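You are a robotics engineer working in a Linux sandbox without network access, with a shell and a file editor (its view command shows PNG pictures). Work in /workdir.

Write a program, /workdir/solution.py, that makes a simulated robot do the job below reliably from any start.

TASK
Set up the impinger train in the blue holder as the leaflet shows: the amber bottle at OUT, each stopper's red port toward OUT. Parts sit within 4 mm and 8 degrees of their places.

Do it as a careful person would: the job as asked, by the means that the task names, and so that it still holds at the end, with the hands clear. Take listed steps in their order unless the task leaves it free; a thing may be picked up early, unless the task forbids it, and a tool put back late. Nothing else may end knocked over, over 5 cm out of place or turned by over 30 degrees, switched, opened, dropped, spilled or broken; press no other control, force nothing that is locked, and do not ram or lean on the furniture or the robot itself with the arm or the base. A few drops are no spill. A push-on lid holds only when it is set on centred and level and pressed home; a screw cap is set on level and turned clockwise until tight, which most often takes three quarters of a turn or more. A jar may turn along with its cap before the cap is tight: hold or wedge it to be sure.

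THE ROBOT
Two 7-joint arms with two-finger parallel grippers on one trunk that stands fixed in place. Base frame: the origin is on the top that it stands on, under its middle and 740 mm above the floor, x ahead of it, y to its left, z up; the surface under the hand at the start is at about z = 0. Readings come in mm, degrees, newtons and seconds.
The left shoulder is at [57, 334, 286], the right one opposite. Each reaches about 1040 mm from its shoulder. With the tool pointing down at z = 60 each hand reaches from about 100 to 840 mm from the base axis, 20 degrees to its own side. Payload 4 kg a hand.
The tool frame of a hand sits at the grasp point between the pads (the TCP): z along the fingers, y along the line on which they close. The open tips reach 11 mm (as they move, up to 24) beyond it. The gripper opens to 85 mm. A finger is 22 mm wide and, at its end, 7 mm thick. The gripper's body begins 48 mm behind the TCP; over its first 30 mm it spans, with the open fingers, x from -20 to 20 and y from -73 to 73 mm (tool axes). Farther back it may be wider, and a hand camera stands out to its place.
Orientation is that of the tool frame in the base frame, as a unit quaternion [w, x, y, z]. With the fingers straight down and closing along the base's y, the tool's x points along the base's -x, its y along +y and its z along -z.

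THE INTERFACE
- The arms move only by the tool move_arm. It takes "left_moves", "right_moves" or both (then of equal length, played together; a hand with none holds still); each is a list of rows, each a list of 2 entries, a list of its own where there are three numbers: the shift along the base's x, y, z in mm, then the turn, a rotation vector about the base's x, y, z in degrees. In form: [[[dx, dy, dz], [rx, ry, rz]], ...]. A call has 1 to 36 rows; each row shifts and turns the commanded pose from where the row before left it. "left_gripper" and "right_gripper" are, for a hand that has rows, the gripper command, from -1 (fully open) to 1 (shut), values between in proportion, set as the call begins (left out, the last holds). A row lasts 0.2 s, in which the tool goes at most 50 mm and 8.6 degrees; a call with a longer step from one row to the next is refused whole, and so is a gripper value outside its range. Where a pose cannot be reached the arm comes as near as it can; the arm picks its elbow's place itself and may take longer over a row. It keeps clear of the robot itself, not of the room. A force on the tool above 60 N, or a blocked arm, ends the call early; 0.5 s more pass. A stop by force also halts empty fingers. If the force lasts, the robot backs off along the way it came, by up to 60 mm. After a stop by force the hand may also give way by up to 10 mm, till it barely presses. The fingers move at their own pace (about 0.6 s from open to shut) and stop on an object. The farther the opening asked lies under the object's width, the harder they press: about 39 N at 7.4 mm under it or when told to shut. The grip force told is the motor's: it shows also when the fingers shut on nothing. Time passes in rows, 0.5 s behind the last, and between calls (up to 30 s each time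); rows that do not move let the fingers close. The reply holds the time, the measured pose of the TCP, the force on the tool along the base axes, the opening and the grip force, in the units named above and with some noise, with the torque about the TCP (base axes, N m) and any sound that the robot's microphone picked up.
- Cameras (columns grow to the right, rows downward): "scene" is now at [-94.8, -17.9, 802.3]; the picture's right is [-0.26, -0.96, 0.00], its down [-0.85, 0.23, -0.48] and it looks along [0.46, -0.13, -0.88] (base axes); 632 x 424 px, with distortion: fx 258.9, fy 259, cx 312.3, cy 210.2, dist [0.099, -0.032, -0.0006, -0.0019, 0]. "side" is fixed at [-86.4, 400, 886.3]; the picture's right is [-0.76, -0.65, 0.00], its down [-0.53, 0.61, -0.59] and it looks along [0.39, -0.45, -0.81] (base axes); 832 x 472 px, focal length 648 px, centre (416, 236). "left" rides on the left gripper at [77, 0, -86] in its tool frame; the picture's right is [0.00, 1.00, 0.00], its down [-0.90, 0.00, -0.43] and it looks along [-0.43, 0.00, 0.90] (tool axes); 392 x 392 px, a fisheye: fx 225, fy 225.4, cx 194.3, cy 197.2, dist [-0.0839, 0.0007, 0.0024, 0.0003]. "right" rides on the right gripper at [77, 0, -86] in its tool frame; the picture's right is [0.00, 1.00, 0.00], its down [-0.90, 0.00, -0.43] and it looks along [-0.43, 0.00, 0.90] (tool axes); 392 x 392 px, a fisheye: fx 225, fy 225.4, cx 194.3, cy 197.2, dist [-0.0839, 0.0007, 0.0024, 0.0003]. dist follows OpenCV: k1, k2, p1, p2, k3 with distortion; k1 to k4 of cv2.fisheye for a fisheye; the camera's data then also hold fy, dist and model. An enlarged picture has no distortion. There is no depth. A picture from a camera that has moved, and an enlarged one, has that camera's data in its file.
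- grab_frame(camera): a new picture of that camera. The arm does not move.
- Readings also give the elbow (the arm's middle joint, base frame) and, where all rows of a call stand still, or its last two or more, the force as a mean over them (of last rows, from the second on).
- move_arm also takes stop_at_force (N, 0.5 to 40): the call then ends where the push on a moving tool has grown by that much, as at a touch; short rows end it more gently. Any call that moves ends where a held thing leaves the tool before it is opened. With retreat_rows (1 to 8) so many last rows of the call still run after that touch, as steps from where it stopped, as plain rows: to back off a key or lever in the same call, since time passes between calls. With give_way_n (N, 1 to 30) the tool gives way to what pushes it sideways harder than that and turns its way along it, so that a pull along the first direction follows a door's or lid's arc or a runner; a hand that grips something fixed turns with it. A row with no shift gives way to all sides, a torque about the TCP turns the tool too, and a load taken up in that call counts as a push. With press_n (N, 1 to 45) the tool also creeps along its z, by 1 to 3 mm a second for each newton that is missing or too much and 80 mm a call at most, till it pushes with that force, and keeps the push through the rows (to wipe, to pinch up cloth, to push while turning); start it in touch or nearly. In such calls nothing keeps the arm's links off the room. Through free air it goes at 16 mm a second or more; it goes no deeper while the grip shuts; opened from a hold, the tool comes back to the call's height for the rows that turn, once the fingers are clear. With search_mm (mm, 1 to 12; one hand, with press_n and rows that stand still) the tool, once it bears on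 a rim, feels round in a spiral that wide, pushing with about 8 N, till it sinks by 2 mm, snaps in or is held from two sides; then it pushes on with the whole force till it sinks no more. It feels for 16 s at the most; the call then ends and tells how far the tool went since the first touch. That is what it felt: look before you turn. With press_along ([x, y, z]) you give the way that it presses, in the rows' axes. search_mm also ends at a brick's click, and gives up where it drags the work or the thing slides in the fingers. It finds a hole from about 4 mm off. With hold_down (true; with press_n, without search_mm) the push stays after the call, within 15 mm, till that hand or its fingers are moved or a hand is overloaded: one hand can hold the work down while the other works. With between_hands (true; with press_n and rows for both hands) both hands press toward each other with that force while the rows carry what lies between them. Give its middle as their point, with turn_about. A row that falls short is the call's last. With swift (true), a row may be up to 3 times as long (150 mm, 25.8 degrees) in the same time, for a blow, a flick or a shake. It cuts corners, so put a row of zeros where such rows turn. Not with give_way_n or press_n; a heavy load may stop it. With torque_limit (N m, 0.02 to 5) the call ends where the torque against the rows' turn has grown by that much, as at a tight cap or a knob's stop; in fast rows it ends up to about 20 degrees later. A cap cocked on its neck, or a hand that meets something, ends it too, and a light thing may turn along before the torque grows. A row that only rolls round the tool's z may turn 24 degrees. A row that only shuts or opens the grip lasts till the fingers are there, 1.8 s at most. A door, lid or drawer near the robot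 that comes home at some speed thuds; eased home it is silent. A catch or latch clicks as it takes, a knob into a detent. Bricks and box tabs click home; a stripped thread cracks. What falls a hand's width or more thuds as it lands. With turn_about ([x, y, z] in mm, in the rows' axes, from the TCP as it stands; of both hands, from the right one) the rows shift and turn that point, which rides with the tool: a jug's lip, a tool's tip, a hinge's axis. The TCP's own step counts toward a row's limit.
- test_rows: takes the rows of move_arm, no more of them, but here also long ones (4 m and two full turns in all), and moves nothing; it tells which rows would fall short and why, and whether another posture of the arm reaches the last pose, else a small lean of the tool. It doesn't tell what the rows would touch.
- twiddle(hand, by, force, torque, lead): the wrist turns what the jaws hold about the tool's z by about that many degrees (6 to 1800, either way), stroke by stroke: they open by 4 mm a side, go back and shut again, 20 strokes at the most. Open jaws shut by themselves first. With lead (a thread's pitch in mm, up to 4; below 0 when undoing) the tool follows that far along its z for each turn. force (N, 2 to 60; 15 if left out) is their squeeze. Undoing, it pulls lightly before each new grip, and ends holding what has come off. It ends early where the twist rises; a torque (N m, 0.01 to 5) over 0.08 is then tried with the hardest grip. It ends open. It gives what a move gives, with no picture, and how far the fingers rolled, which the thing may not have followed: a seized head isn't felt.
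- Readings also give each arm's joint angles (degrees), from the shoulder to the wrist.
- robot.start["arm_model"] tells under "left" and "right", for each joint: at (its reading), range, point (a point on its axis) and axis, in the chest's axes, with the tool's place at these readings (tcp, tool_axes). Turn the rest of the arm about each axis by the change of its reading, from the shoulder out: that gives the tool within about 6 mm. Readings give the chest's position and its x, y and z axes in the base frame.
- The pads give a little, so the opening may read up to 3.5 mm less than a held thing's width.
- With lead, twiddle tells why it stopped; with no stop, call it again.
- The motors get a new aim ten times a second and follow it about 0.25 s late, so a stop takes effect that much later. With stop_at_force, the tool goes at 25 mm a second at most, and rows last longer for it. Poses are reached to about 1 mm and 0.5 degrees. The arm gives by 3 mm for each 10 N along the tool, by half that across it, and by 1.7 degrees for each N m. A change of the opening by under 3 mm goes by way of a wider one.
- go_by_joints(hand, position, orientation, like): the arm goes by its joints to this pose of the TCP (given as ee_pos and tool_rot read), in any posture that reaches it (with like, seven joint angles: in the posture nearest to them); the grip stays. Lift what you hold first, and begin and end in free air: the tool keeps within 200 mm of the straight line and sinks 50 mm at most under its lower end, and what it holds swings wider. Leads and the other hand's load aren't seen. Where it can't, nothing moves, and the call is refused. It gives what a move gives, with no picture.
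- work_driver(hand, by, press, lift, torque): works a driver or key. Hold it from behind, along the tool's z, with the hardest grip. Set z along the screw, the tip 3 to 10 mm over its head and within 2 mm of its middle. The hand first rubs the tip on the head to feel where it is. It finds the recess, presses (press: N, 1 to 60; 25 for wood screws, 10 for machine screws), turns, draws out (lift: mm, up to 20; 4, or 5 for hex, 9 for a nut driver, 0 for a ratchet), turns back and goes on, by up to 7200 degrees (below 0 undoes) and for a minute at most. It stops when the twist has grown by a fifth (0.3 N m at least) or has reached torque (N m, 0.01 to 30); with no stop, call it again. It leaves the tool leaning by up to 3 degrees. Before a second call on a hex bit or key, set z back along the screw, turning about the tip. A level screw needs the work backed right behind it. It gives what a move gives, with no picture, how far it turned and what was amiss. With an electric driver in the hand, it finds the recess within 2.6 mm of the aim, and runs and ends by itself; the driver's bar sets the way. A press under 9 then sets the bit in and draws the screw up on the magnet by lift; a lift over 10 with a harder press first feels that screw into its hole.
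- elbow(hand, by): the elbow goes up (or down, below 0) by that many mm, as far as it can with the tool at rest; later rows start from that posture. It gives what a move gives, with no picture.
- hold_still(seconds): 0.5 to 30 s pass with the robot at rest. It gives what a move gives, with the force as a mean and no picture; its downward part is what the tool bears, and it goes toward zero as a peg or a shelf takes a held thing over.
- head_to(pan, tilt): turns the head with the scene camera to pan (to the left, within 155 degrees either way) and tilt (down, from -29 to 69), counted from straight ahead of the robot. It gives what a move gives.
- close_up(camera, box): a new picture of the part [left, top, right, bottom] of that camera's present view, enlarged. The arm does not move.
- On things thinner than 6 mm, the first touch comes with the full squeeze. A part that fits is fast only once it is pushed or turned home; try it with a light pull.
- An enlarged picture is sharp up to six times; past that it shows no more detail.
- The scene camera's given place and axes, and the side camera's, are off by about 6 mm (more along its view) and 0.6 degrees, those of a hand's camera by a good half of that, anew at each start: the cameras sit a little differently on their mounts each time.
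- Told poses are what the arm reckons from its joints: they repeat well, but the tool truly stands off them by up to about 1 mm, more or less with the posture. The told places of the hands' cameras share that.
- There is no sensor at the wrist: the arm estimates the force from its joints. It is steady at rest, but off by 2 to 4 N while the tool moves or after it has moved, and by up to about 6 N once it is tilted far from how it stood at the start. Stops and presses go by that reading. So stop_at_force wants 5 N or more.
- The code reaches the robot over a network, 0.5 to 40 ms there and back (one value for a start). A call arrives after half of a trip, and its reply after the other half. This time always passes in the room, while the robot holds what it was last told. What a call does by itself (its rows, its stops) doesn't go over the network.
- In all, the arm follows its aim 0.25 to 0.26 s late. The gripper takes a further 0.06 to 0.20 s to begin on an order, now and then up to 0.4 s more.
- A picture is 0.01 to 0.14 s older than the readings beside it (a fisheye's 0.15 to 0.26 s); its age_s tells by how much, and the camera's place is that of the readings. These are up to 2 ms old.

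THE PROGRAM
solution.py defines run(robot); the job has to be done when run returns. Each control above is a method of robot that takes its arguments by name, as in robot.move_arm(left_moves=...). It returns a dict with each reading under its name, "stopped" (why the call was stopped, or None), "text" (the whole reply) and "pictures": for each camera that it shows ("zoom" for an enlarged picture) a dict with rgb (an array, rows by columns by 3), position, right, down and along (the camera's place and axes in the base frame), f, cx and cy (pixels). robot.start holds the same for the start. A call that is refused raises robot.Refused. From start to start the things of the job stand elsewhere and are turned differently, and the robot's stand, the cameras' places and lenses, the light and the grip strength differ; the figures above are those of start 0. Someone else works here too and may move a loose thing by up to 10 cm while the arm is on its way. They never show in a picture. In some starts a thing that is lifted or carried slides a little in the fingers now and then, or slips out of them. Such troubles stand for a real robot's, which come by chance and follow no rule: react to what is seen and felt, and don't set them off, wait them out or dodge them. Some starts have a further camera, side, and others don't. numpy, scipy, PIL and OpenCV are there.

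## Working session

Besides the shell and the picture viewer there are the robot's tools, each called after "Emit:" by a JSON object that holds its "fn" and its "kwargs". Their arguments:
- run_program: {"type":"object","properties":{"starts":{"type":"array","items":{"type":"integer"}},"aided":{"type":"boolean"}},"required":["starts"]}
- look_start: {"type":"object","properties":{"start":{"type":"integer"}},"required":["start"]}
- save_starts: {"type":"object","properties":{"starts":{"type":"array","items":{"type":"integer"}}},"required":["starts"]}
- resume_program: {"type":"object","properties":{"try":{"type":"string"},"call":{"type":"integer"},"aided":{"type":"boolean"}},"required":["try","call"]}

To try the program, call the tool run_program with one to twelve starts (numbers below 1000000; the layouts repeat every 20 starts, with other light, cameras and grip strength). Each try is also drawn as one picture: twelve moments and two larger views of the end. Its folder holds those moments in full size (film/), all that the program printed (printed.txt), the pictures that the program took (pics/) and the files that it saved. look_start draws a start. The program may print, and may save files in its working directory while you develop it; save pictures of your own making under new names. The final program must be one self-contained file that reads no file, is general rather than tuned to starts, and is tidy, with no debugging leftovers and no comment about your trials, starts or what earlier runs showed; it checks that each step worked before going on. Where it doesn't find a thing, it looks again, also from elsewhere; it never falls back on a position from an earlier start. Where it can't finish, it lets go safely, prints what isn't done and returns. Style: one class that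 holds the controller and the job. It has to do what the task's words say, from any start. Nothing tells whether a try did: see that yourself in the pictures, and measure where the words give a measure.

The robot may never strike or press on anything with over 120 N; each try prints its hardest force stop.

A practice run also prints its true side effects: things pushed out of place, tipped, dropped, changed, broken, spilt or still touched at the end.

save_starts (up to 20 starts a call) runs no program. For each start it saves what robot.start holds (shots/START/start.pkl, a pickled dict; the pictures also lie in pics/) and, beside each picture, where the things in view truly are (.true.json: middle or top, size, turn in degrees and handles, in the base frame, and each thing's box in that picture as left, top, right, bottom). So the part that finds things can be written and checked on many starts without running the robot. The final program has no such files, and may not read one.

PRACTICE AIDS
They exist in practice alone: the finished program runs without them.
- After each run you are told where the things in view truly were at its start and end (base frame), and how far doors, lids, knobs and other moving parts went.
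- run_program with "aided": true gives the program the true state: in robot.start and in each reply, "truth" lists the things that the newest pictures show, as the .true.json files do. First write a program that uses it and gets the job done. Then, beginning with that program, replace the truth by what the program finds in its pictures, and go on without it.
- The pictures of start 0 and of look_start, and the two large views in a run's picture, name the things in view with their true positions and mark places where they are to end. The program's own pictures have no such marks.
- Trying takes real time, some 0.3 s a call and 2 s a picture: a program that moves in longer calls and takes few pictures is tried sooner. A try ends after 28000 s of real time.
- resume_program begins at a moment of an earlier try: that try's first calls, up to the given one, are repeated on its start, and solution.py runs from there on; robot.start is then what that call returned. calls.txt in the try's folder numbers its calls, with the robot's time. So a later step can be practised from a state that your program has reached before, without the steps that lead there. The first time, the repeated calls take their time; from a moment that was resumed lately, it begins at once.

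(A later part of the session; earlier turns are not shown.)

View /workdir/tmp/side0.png

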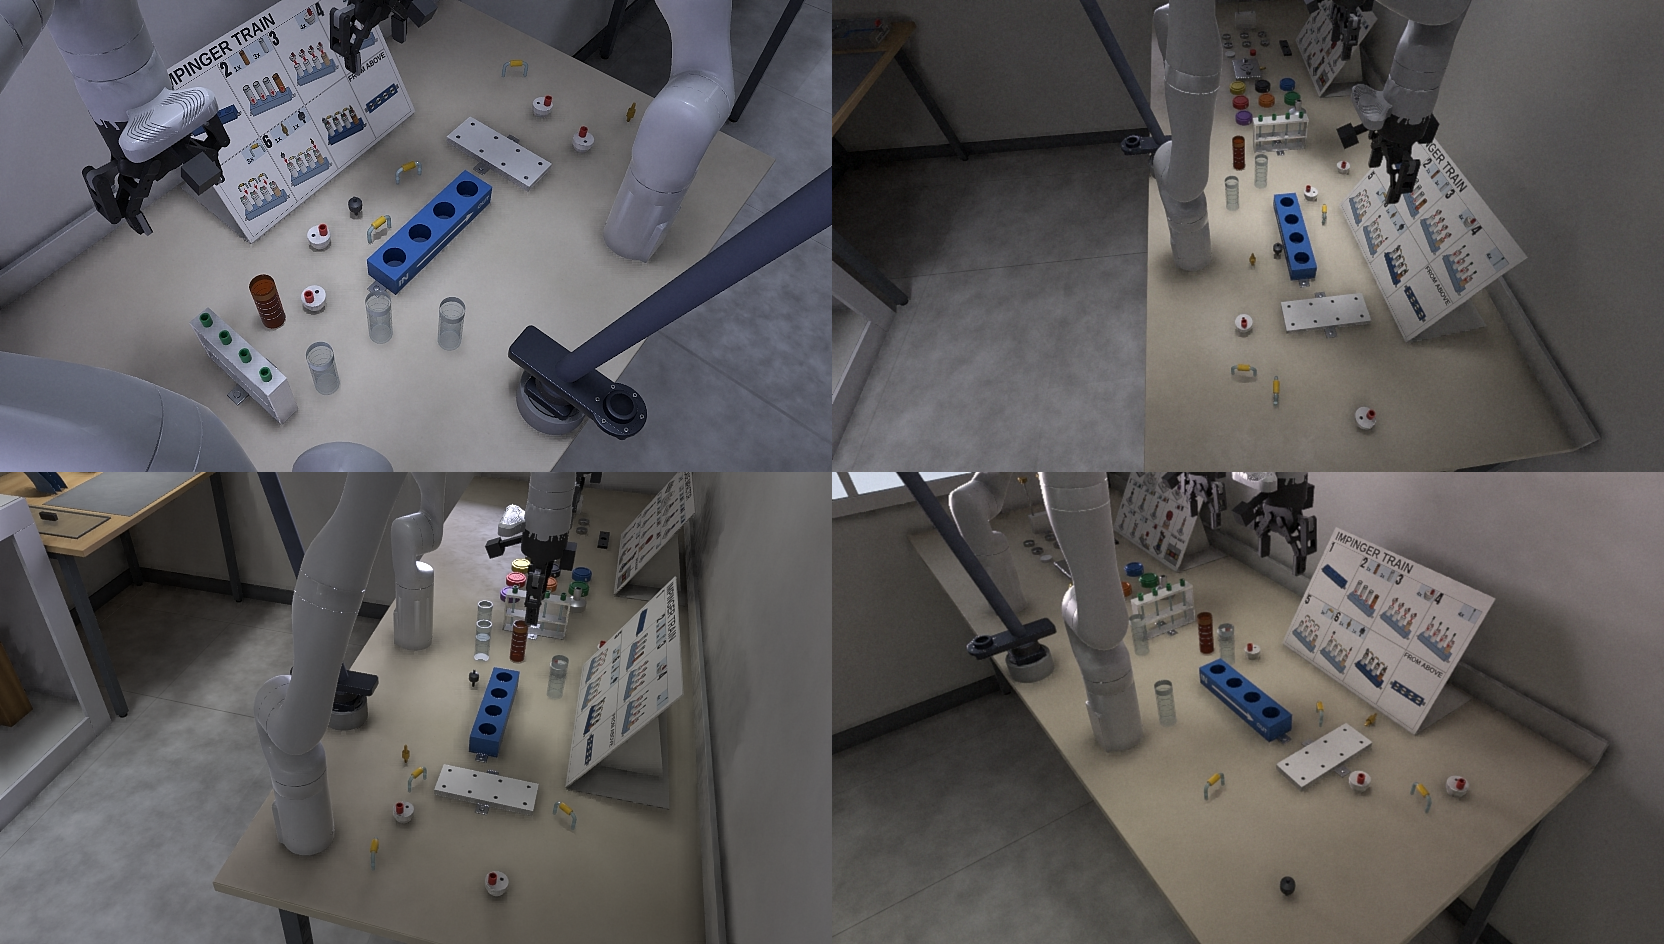

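View /workdir/runs/002_start0/pics/001_zoom.png

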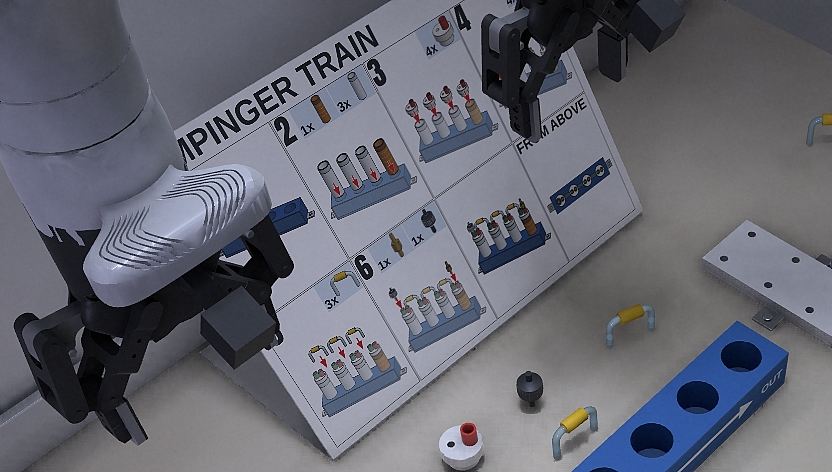

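View /workdir/runs/002_start0/pics/002_zoom.png

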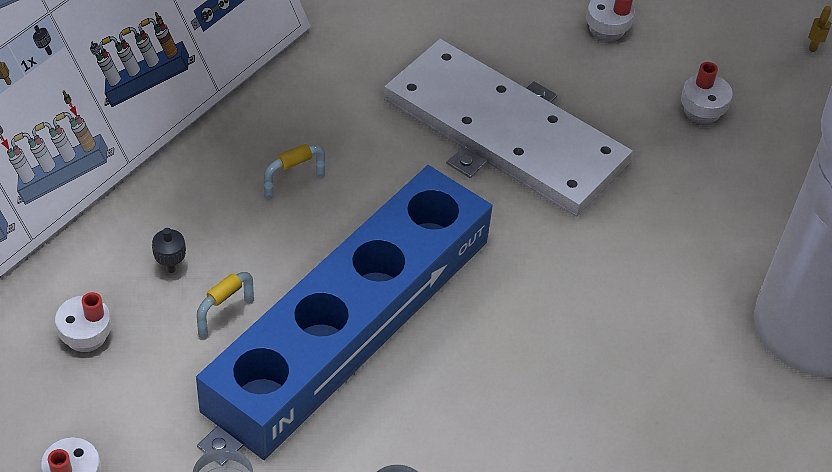

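View /workdir/runs/002_start0/pics/003_zoom.png

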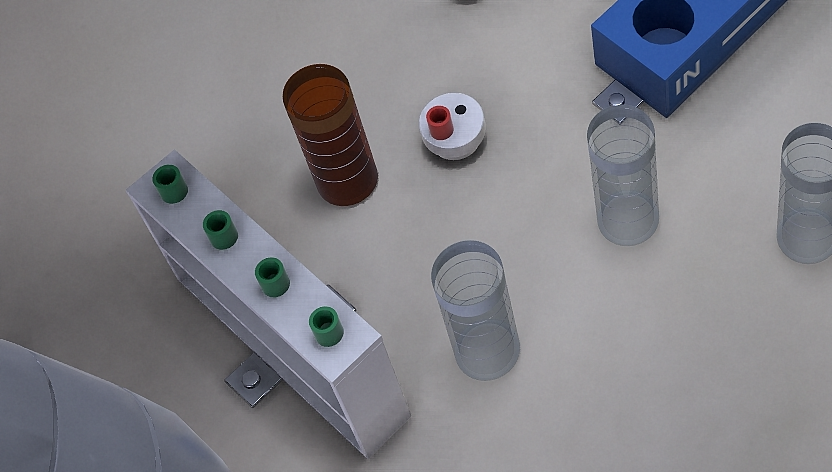

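View /workdir/runs/002_start0/pics/004_zoom.png

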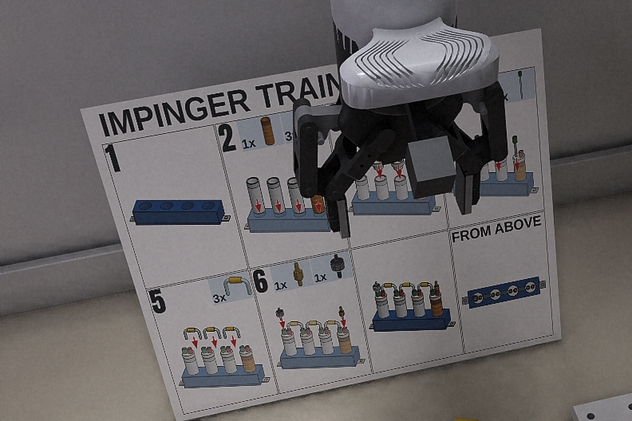

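View /workdir/runs/002_start0/film.png

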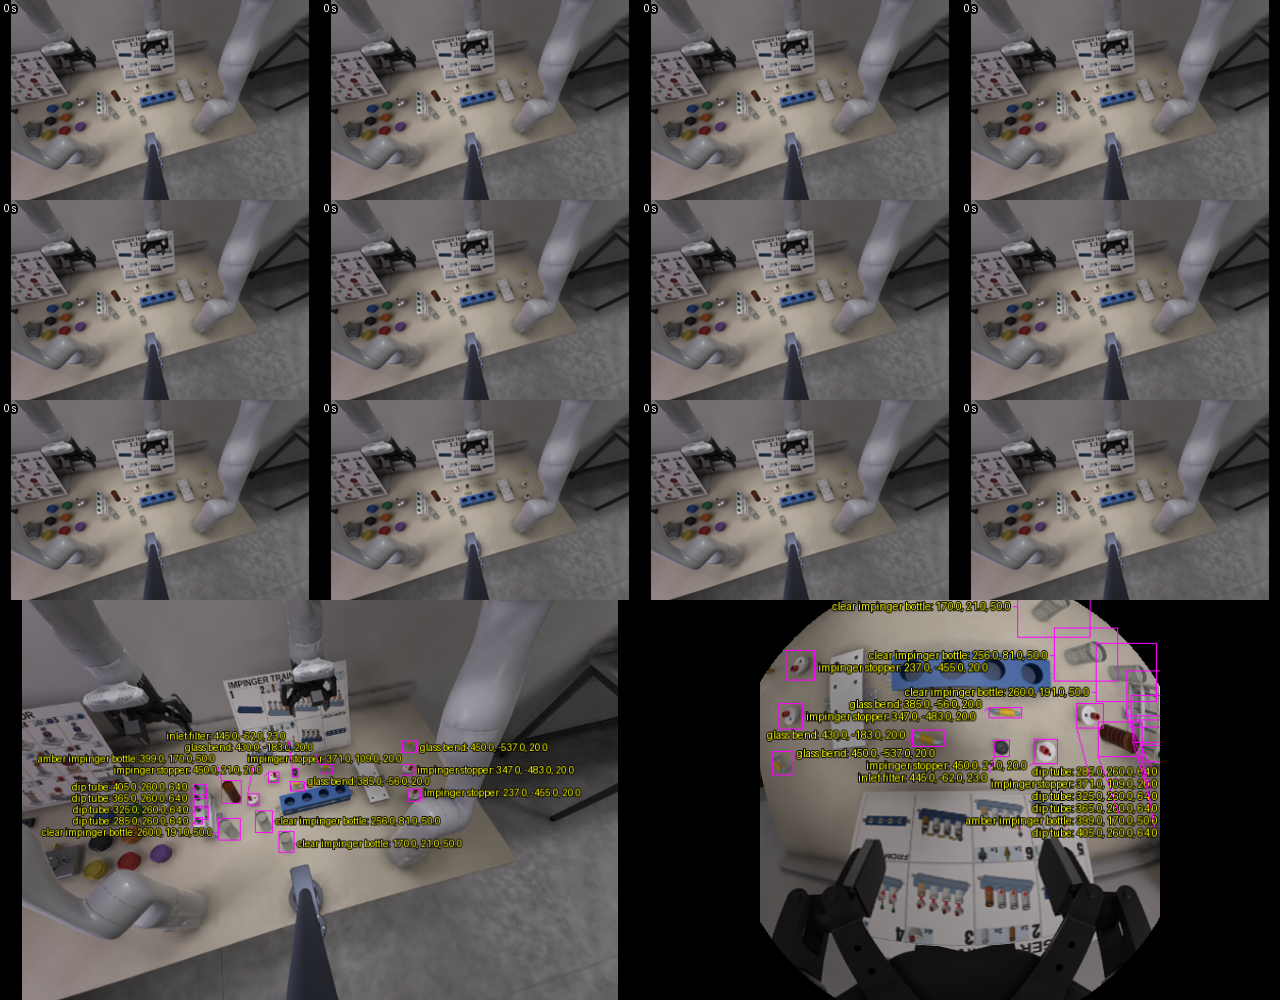

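```bash
cd /workdir; python3 -c "
import json,glob
for s in range(20):
    seen={}
    for f in glob.glob(f'shots/{s}/pics/*.true.json'):
        d=json.load(open(f))
        for t in d['things']:
            seen[(t['name'],tuple(t['centre']))]=t
    print('---',s,len(seen), [k for k in d if k not in('things','time_s')])
    import collections
    g=collections.defaultdict(list)
    for (n,c),t in sorted(seen.items()):
        g[(n,tuple(t['size']),c[2])].append((int(c[0]),int(c[1]),int(t['yaw'])))
    for k,v in g.items(): print('  ',k if s<2 else k[0],v)
"
cat > solution.py <<'EOF'
def run(robot):
    r = robot.move_arm(left_moves=[[[0,30,10],[0,0,0]]]*8, right_moves=[[[0,-35,10],[0,0,0]]]*8)
    print(r['text']); print(r.keys(), r['pictures'].keys())
    robot.close_up(camera="scene", box=[205, 55, 355, 175])
    robot.close_up(camera="side", box=[170, 60, 310, 140])
    robot.close_up(camera="side", box=[270, 0, 410, 90])
    robot.close_up(camera="side", box=[200, 130, 340, 230])
    robot.close_up(camera="side", box=[300, 80, 420, 160])
    robot.close_up(camera="side", box=[290, 180, 410, 260])
    robot.close_up(camera="side", box=[520, 80, 650, 160])
EOF
```

```text
--- 0 16 []
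   ('amber impinger bottle', (36.0, 36.0, 100.0), 50.0) [(399, 170, 105)]
   ('clear impinger bottle', (36.0, 36.0, 100.0), 50.0) [(170, 21, -149), (256, 81, 178), (260, 191, -116)]
   ('dip tube', (14.0, 14.0, 116.0), 64.0) [(285, 260, 90), (325, 260, 90), (365, 260, 90), (405, 260, 90)]
   ('glass bend', (54.0, 12.0, 40.0), 20.0) [(385, -56, 86), (430, -183, -110), (450, -537, -137)]
   ('impinger stopper', (38.0, 38.0, 40.0), 20.0) [(237, -455, -38), (347, -483, -150), (371, 109, 95), (450, 21, -122)]
   ('inlet filter', (23.0, 23.0, 46.0), 23.0) [(445, -62, 58)]
--- 1 16 []
   ('amber impinger bottle', (36.0, 36.0, 100.0), 50.0) [(212, -11, -13)]
   ('clear impinger bottle', (36.0, 36.0, 100.0), 50.0) [(68, -101, -32), (175, -175, -65), (264, -99, -91)]
   ('dip tube', (14.0, 14.0, 116.0), 64.0) [(285, 60, 90), (325, 60, 90), (365, 60, 90), (405, 60, 90)]
   ('glass bend', (54.0, 12.0, 40.0), 20.0) [(146, -650, -12), (203, -697, -101), (410, -248, 77)]
   ('impinger stopper', (38.0, 38.0, 40.0), 20.0) [(159, -542, -91), (360, -771, 2), (393, -168, 156), (511, -73, -113)]
   ('inlet filter', (23.0, 23.0, 46.0), 23.0) [(267, -354, 110)]
--- 2 16 []
   amber impinger bottle [(323, 327, -48)]
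   clear impinger bottle [(224, 392, -155), (240, 301, -144), (430, 206, 115)]
   dip tube [(285, 460, 90), (325, 460, 90), (365, 460, 90), (405, 460, 90)]
   glass bend [(192, -346, -79), (211, -157, -114), (493, -166, 144)]
   impinger stopper [(211, -242, -124), (404, -347, -145), (425, 294, -175), (527, 402, -159)]
   inlet filter [(245, 186, 128)]
--- 3 16 []
   amber impinger bottle [(371, -188, 100)]
   clear impinger bottle [(157, -355, 135), (241, -97, -123), (382, -260, 179)]
   dip tube [(285, -40, 90), (325, -40, 90), (365, -40, 90), (405, -40, 90)]
   glass bend [(125, -573, 13), (399, -820, 73), (413, -545, -125)]
   impinger stopper [(341, -727, -133), (438, -171, -42), (444, -279, -175), (471, -844, -125)]
   inlet filter [(93, -811, 168)]
--- 4 16 []
   amber impinger bottle [(270, 319, -63)]
   clear impinger bottle [(152, 348, 149), (239, 185, 97), (443, 141, 74)]
   dip tube [(285, 460, 90), (325, 460, 90), (365, 460, 90), (405, 460, 90)]
   glass bend [(112, -74, 6), (129, -195, 177), (136, 127, -81)]
   impinger stopper [(306, -273, 0), (354, -217, 100), (368, 254, -65), (447, 351, 56)]
   inlet filter [(471, 35, 118)]
--- 5 16 []
   amber impinger bottle [(283, 73, -67)]
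   clear impinger bottle [(82, -82, -20), (191, 104, 7), (205, -33, -2)]
   dip tube [(285, 160, 90), (325, 160, 90), (365, 160, 90), (405, 160, 90)]
   glass bend [(121, -626, -119), (158, -351, -11)]
   glass bend [(253, -270, 160)]
   impinger stopper [(117, -440, 38), (340, -13, 2), (419, 13, -4), (476, -539, 83)]
   inlet filter [(238, -152, -77)]
--- 6 16 []
   amber impinger bottle [(189, 177, -93)]
   clear impinger bottle [(119, 171, -109), (207, 28, 166), (382, 99, 2)]
   dip tube [(285, 260, 90), (325, 260, 90), (365, 260, 90), (405, 260, 90)]
   glass bend [(159, -335, 63), (387, -39, 116), (438, -399, -7)]
   impinger stopper [(201, -446, 81), (378, -480, -41), (400, 168, -122), (549, 178, -94)]
   inlet filter [(188, -149, -167)]
--- 7 16 []
   amber impinger bottle [(265, 126, -89)]
   clear impinger bottle [(148, 260, 96), (174, 151, -161), (236, -3, -132)]
   dip tube [(285, 260, 90), (325, 260, 90), (365, 260, 90), (405, 260, 90)]
   glass bend [(152, -395, 49), (231, -107, 164), (569, -374, 37)]
   impinger stopper [(221, -466, 19), (370, 180, -110), (396, 47, -92), (431, -516, 175)]
   inlet filter [(461, -90, 38)]
--- 8 16 []
   amber impinger bottle [(230, 321, -103)]
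   clear impinger bottle [(163, 323, 77), (186, 49, 56), (213, 224, -13)]
   dip tube [(235, 410, 90), (275, 410, 90), (315, 410, 90), (355, 410, 90)]
   glass bend [(116, -43, -42), (192, -341, 176), (385, -41, -38)]
   impinger stopper [(221, -400, 149), (302, -316, -159), (310, 227, 57), (478, 343, -173)]
   inlet filter [(183, -271, 18)]
--- 9 16 []
   amber impinger bottle [(415, 274, -59)]
   clear impinger bottle [(115, 218, -117), (194, 182, 46), (372, 194, 55)]
   dip tube [(285, 460, 90), (325, 460, 90), (365, 460, 90), (405, 460, 90)]
   glass bend [(448, -57, 168), (456, 19, 34), (484, -210, -88)]
   impinger stopper [(141, -219, 90), (330, -266, 105), (424, 352, -133), (459, 124, 169)]
   inlet filter [(387, 32, 39)]
--- 10 16 []
   amber impinger bottle [(250, 68, 88)]
   clear impinger bottle [(115, -15, -28), (211, 172, 106), (430, -19, 39)]
   dip tube [(285, 260, 90), (325, 260, 90), (365, 260, 90), (405, 260, 90)]
   glass bend [(431, -393, 130), (441, -252, 47), (451, -117, 46)]
   impinger stopper [(179, -453, -14), (302, -513, -164), (447, 89, -1), (572, 156, -52)]
   inlet filter [(384, -93, -91)]
--- 11 16 []
   amber impinger bottle [(302, 268, 17)]
   clear impinger bottle [(205, 51, 69), (251, 194, 38), (394, 157, 41)]
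   dip tube [(285, 360, 90), (325, 360, 90), (365, 360, 90), (405, 360, 90)]
   glass bend [(136, -134, 138), (149, -202, 104), (229, -106, 163)]
   impinger stopper [(318, -377, 153), (405, -354, 173), (425, 69, 49), (504, 214, -170)]
   inlet filter [(455, -191, 86)]
--- 12 16 []
   amber impinger bottle [(251, 344, 63)]
   clear impinger bottle [(115, 263, 86), (174, 218, 30), (368, 204, -159)]
   dip tube [(285, 460, 90), (325, 460, 90), (365, 460, 90), (405, 460, 90)]
   glass bend [(180, 104, 68), (362, -217, 15), (447, -224, -43)]
   impinger stopper [(242, -266, -2), (364, -313, -105), (417, 327, -94), (447, 230, -40)]
   inlet filter [(410, 116, 118)]
--- 13 16 []
   amber impinger bottle [(252, 164, 164)]
   clear impinger bottle [(188, 92, -92), (383, 146, 112), (413, -25, 97)]
   dip tube [(285, 260, 90), (325, 260, 90), (365, 260, 90), (405, 260, 90)]
   glass bend [(370, -99, 131), (385, 43, -170), (389, -199, 121)]
   impinger stopper [(171, -219, -140), (300, -505, -86), (469, 82, 145), (527, 216, -166)]
   inlet filter [(271, -134, -145)]
--- 14 16 []
   amber impinger bottle [(289, 211, -125)]
   clear impinger bottle [(123, 149, 37), (133, -75, -112), (296, 84, -167)]
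   dip tube [(235, 310, 90), (275, 310, 90), (315, 310, 90), (355, 310, 90)]
   glass bend [(68, -108, -101), (177, -380, 82), (314, -421, 9)]
   impinger stopper [(226, -493, -134), (310, -488, -166), (343, -21, 55), (431, 131, -140)]
   inlet filter [(327, -182, -43)]
--- 15 16 []
   amber impinger bottle [(264, 304, -85)]
   clear impinger bottle [(47, 207, 3), (217, 88, -111), (364, 201, 16)]
   dip tube [(285, 360, 90), (325, 360, 90), (365, 360, 90), (405, 360, 90)]
   glass bend [(157, -333, 95), (385, 44, -156), (441, -382, 90)]
   impinger stopper [(207, -432, 8), (274, -356, 36), (371, 119, 170), (512, 144, 10)]
   inlet filter [(252, -150, -147)]
--- 16 16 []
   amber impinger bottle [(281, 139, -3)]
   clear impinger bottle [(140, -20, 166), (143, 140, 96), (399, 10, -88)]
   dip tube [(285, 260, 90), (325, 260, 90), (365, 260, 90), (405, 260, 90)]
   glass bend [(243, -186, 39), (340, -458, -167), (437, -108, -16)]
   impinger stopper [(200, -253, 81), (413, -223, -44), (506, 103, 56), (598, 116, -58)]
   inlet filter [(386, -166, -159)]
--- 17 16 []
   amber impinger bottle [(361, 159, 40)]
   clear impinger bottle [(143, 165, 101), (170, 83, -22), (458, 52, 99)]
   dip tube [(285, 310, 90), (325, 310, 90), (365, 310, 90), (405, 310, 90)]
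   glass bend [(238, 6, 80), (409, -180, 169), (443, -18, -10)]
   impinger stopper [(193, -383, -23), (393, 52, 93), (444, 256, 159), (460, -430, -12)]
   inlet filter [(425, -111, 57)]
--- 18 16 []
   amber impinger bottle [(338, 195, -61)]
   clear impinger bottle [(98, -44, -20), (100, 131, 13), (336, 90, -162)]
   dip tube [(235, 310, 90), (275, 310, 90), (315, 310, 90), (355, 310, 90)]
   glass bend [(301, -526, -53), (366, -154, -137), (414, -82, -38)]
   impinger stopper [(25, -249, -74), (272, -407, -4), (401, 35, -89), (418, 273, 46)]
   inlet filter [(309, -40, -82)]
--- 19 16 []
   amber impinger bottle [(282, 178, 147)]
   clear impinger bottle [(117, -3, -88), (125, 174, -134), (409, 148, -168)]
   dip tube [(285, 360, 90), (325, 360, 90), (365, 360, 90), (405, 360, 90)]
   glass bend [(363, -109, 72), (380, -330, 7), (483, -389, -132)]
   impinger stopper [(160, -321, 77), (199, -255, -164), (433, -55, -116), (455, 244, 130)]
   inlet filter [(414, -179, 90)]
```

Emit:
{"fn": "run_program", "kwargs": {"starts": [0], "aided": true}}

```text
start 0: the program ran to its end; ended at 3 s after 8 calls; force stops 0; side effects: none; picture: runs/003_start0/film.png
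truly, at the start (base frame, mm): clear impinger bottle middle [170.0, 21.0, 50.0], turned -149.0 degrees; impinger stopper middle [450.0, 21.0, 20.0], turned -122.0 degrees; dip tube middle [285.0, 260.0, 64.0], turned 90.0 degrees; clear impinger bottle middle [260.0, 191.0, 50.0], turned -116.0 degrees; impinger stopper middle [371.0, 109.0, 20.0], turned 95.0 degrees; dip tube middle [325.0, 260.0, 64.0], turned 90.0 degrees; clear impinger bottle middle [256.0, 81.0, 50.0], turned 178.0 degrees; impinger stopper middle [237.0, -455.0, 20.0], turned -38.0 degrees; dip tube middle [365.0, 260.0, 64.0], turned 90.0 degrees; amber impinger bottle middle [399.0, 170.0, 50.0], turned 105.0 degrees; impinger stopper middle [347.0, -483.0, 20.0], turned -150.0 degrees; dip tube middle [405.0, 260.0, 64.0], turned 90.0 degrees; glass bend middle [385.0, -56.0, 20.0], turned 86.0 degrees; glass bend middle [430.0, -183.0, 20.0], turned -110.0 degrees; glass bend middle [450.0, -537.0, 20.0], turned -137.0 degrees; inlet filter middle [445.0, -62.0, 23.0], turned 58.0 degrees
truly, at the end (base frame, mm): clear impinger bottle middle [170.0, 21.0, 50.0], turned -149.0 degrees; impinger stopper middle [450.0, 21.0, 20.0], turned -122.0 degrees; dip tube middle [285.0, 260.0, 64.0], turned 90.0 degrees; clear impinger bottle middle [260.0, 191.0, 50.0], turned -116.0 degrees; impinger stopper middle [371.0, 109.0, 20.0], turned 95.0 degrees; dip tube middle [325.0, 260.0, 64.0], turned 90.0 degrees; clear impinger bottle middle [256.0, 81.0, 50.0], turned 178.0 degrees; impinger stopper middle [237.0, -455.0, 20.0], turned -38.0 degrees; dip tube middle [365.0, 260.0, 64.0], turned 90.0 degrees; amber impinger bottle middle [399.0, 170.0, 50.0], turned 105.0 degrees; impinger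 stopper middle [347.0, -483.0, 20.0], turned -150.0 degrees; dip tube middle [405.0, 260.0, 64.0], turned 90.0 degrees; glass bend middle [385.0, -56.0, 20.0], turned 86.0 degrees; glass bend middle [430.0, -183.0, 20.0], turned -110.0 degrees; glass bend middle [450.0, -537.0, 20.0], turned -137.0 degrees; inlet filter middle [445.0, -62.0, 23.0], turned 58.0 degrees
t: 3.0
left_ee_pos: [399.5, 467.2, 426.5]
left_tool_rot: [0.0, -0.001, 1.0, 0.0]
left_ft_force: [-2.2, 0.6, 0.3]
left_moment: [-0.18, -0.38, 0.09]
left_width: 85.1
left_grip_force: 0.0
left_joint angles: [-70.4, 40.4, -108.0, 75.2, 42.0, 112.8, 156.4]
left_elbow: [137.0, 587.0, 610.0]
right_ee_pos: [441.1, -410.1, 390.7]
right_tool_rot: [0.0, -0.001, 1.0, 0.0]
right_ft_force: [-1.3, -2.3, 0.3]
right_moment: [0.3, 0.04, -0.02]
right_width: 85.1
right_grip_force: 0.1
right_joint angles: [-54.8, 19.0, -61.7, 78.2, 16.7, 92.4, 175.3]
right_elbow: [129.2, -443.0, 685.1]
left joints allow a turn about the tool's z of: [20.0, -360.0]
right joints allow a turn about the tool's z of: [360.0, -30.0]
chest position: [-0.0, 0.0, 285.7]
chest axes: [[1.0, 0.0, 0.0], [0.0, 1.0, 0.0], [0.0, 0.0, 1.0]]
head pan, tilt: [-15.4, 61.6]
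dict_keys(['stopped', 'text', 't', 'left_ee_pos', 'left_tool_rot', 'left_ft_force', 'left_moment', 'left_width', 'left_grip_force', 'left_joint angles', 'left_elbow', 'right_ee_pos', 'right_tool_rot', 'right_ft_force', 'right_moment', 'right_width', 'right_grip_force', 'right_joint angles', 'right_elbow', "left joints allow a turn about the tool's z of", "right joints allow a turn about the tool's z of", 'chest position', 'chest axes', 'head pan, tilt', 'truth', 'pictures']) dict_keys([])
```

```bash
cd /workdir; cat > tools/mont.py <<'EOF'
import sys
from PIL import Image, ImageDraw
def mont(out, files, cols=2, scale=1.0, label=True):
    ims=[Image.open(f).convert('RGB') if isinstance(f,str) else Image.fromarray(f) for f in files]
    if scale!=1: ims=[i.resize((int(i.width*scale),int(i.height*scale)),Image.LANCZOS) for i in ims]
    w=max(i.width for i in ims);h=max(i.height for i in ims)
    rows=(len(ims)+cols-1)//cols
    M=Image.new('RGB',(w*cols,h*rows))
    for k,i in enumerate(ims):
        M.paste(i,(w*(k%cols),h*(k//cols)))
        if label and isinstance(files[k],str): ImageDraw.Draw(M).text((w*(k%cols)+2,h*(k//cols)+2),files[k].split('/')[-1],fill=(255,255,0))
    M.save(out)
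if __name__=='__main__':
    mont(sys.argv[1],sys.argv[4:],int(sys.argv[2]),float(sys.argv[3]))
EOF
ls runs/003_start0/pics/*.png; python3 tools/mont.py tmp/a.png 2 1 runs/003_start0/pics/00[2-5]_zoom.png;  python3 tools/mont.py tmp/b.png 2 1 runs/003_start0/pics/00[167]_zoom.png runs/003_start0/pics/008_zoom.png
```

```text
runs/003_start0/pics/000_left.png
runs/003_start0/pics/000_right.png
runs/003_start0/pics/000_scene.png
runs/003_start0/pics/000_side.png
runs/003_start0/pics/002_zoom.png
runs/003_start0/pics/003_zoom.png
runs/003_start0/pics/004_zoom.png
runs/003_start0/pics/005_zoom.png
runs/003_start0/pics/006_zoom.png
runs/003_start0/pics/007_zoom.png
runs/003_start0/pics/008_zoom.png
```

```bash
cd /workdir; python3 tools/mont.py tmp/a.png 2 1 runs/003_start0/pics/00[3-6]_zoom.png;  python3 tools/mont.py tmp/b.png 2 1 runs/003_start0/pics/00[278]_zoom.png
```

```text
(no output)
```

View /workdir/tmp/a.png

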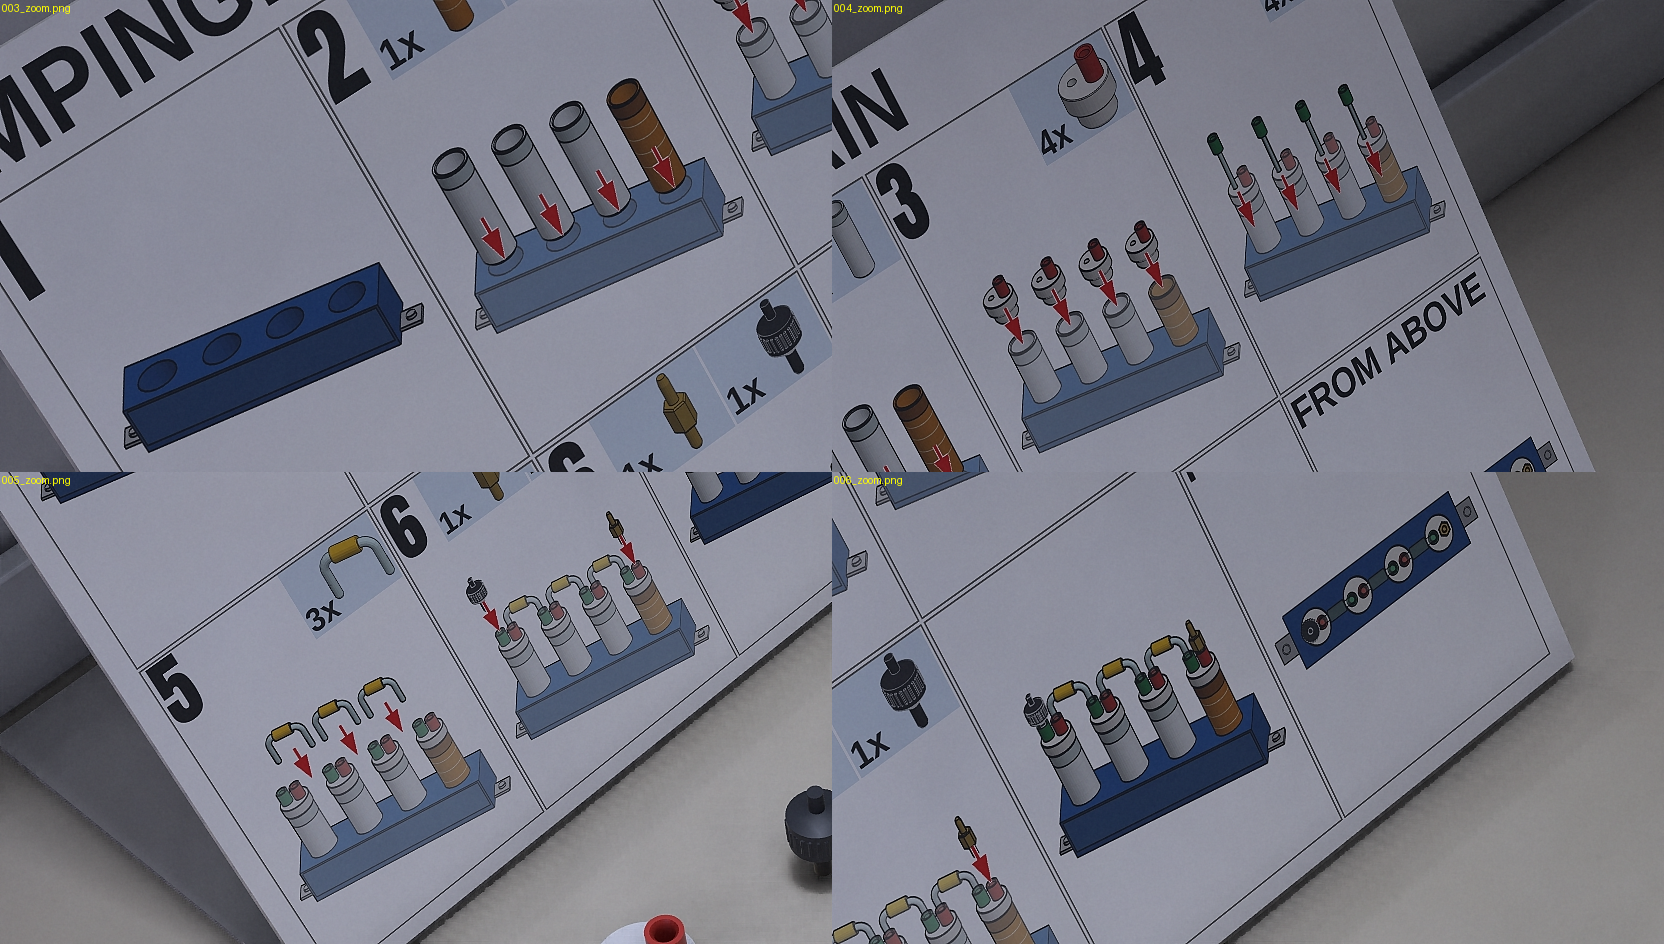

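View /workdir/tmp/b.png

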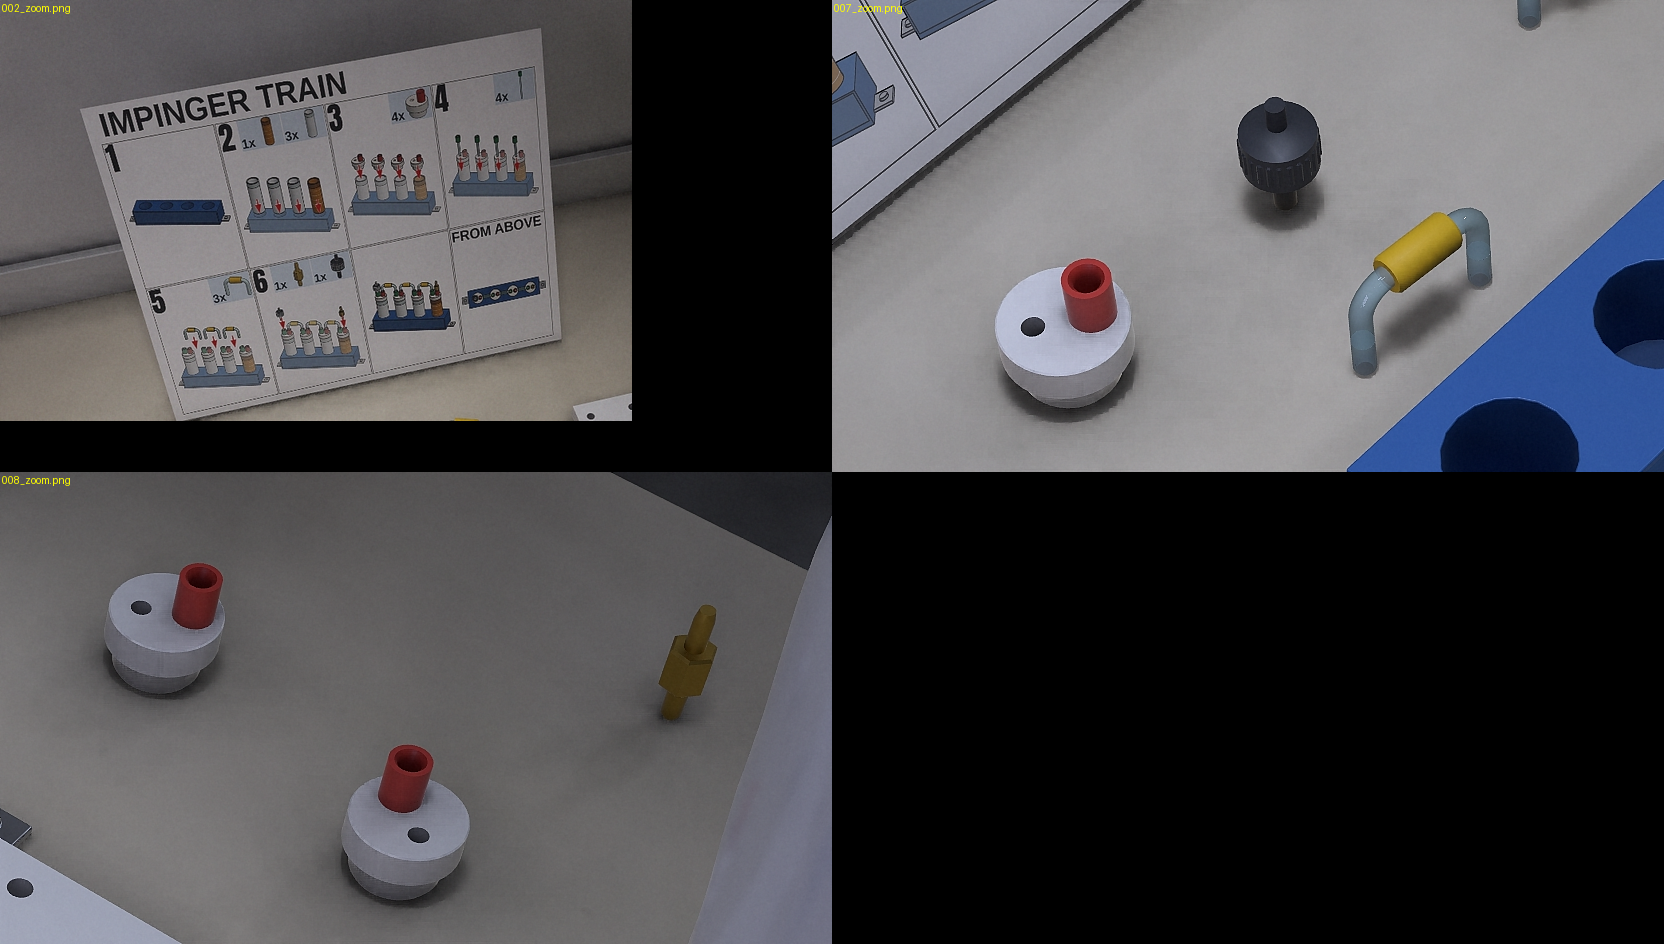

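```bash
cd /workdir; cat > tools/cam.py <<'EOF'
import numpy as np, cv2
def project(p, X):
    X=np.asarray(X,float); sh=X.shape[:-1]; X=X.reshape(-1,3)-np.asarray(p['position'])
    c=np.stack([X@np.asarray(p['right']),X@np.asarray(p['down']),X@np.asarray(p['along'])],1)
    f=p['f']; fy=p.get('fy',f)
    if p.get('model')=='fisheye':
        r=np.hypot(c[:,0],c[:,1])+1e-9; th=np.arctan2(r,c[:,2]); k=p['dist']
        td=th*(1+k[0]*th**2+k[1]*th**4+k[2]*th**6+k[3]*th**8)
        x=c[:,0]/r*td;y=c[:,1]/r*td
    else:
        x=c[:,0]/c[:,2];y=c[:,1]/c[:,2]
        if 'dist' in p:
            k1,k2,p1,p2,k3=p['dist']; r2=x*x+y*y; g=1+k1*r2+k2*r2**2+k3*r2**3
            x,y=x*g+2*p1*x*y+p2*(r2+2*x*x), y*g+p1*(r2+2*y*y)+2*p2*x*y
    return np.stack([f*x+p['cx'],fy*y+p['cy']],1).reshape(sh+(2,))
def ortho(p,z,x0,x1,y0,y1,res):
    xs=np.arange(x1,x0,-res); ys=np.arange(y1,y0,-res)
    X,Y=np.meshgrid(xs,ys,indexing='ij')
    uv=project(p,np.stack([X,Y,np.full_like(X,z)],-1)).astype(np.float32)
    return cv2.remap(p['rgb'],uv[...,0],uv[...,1],cv2.INTER_CUBIC)
def load(path):
    import json
    from PIL import Image
    p=json.load(open(path[:-4]+'.json')); p['rgb']=np.array(Image.open(path).convert('RGB')); 
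    for k in('position','right','down','along'): p[k]=np.array(p[k])
    return p
EOF
python3 -c "
import sys; sys.path.insert(0,'tools')
from cam import *; from mont import mont
import pickle
ims=[]
for s in range(20):
    d=pickle.load(open(f'shots/{s}/start.pkl','rb'))
    import json
    T=json.load(open(f'shots/{s}/pics/000_side.true.json'))['things']+json.load(open(f'shots/{s}/pics/000_scene.true.json'))['things']
    y=[t['centre'][1] for t in T if t['name']=='dip tube'][0]
    im=ortho(d['pictures']['scene'],20,-80,750,y-950,y+250,2.2)
    im=np.clip(im*(150/np.median(im)),0,255).astype(np.uint8)
    cv2.putText(im,f'{s} y={y}',(5,15),0,0.5,(255,255,0),1)
    ims.append(im)
mont('tmp/a.png',ims[:9],3);mont('tmp/b.png',ims[9:],3)
"
```

```text
(no output)
```

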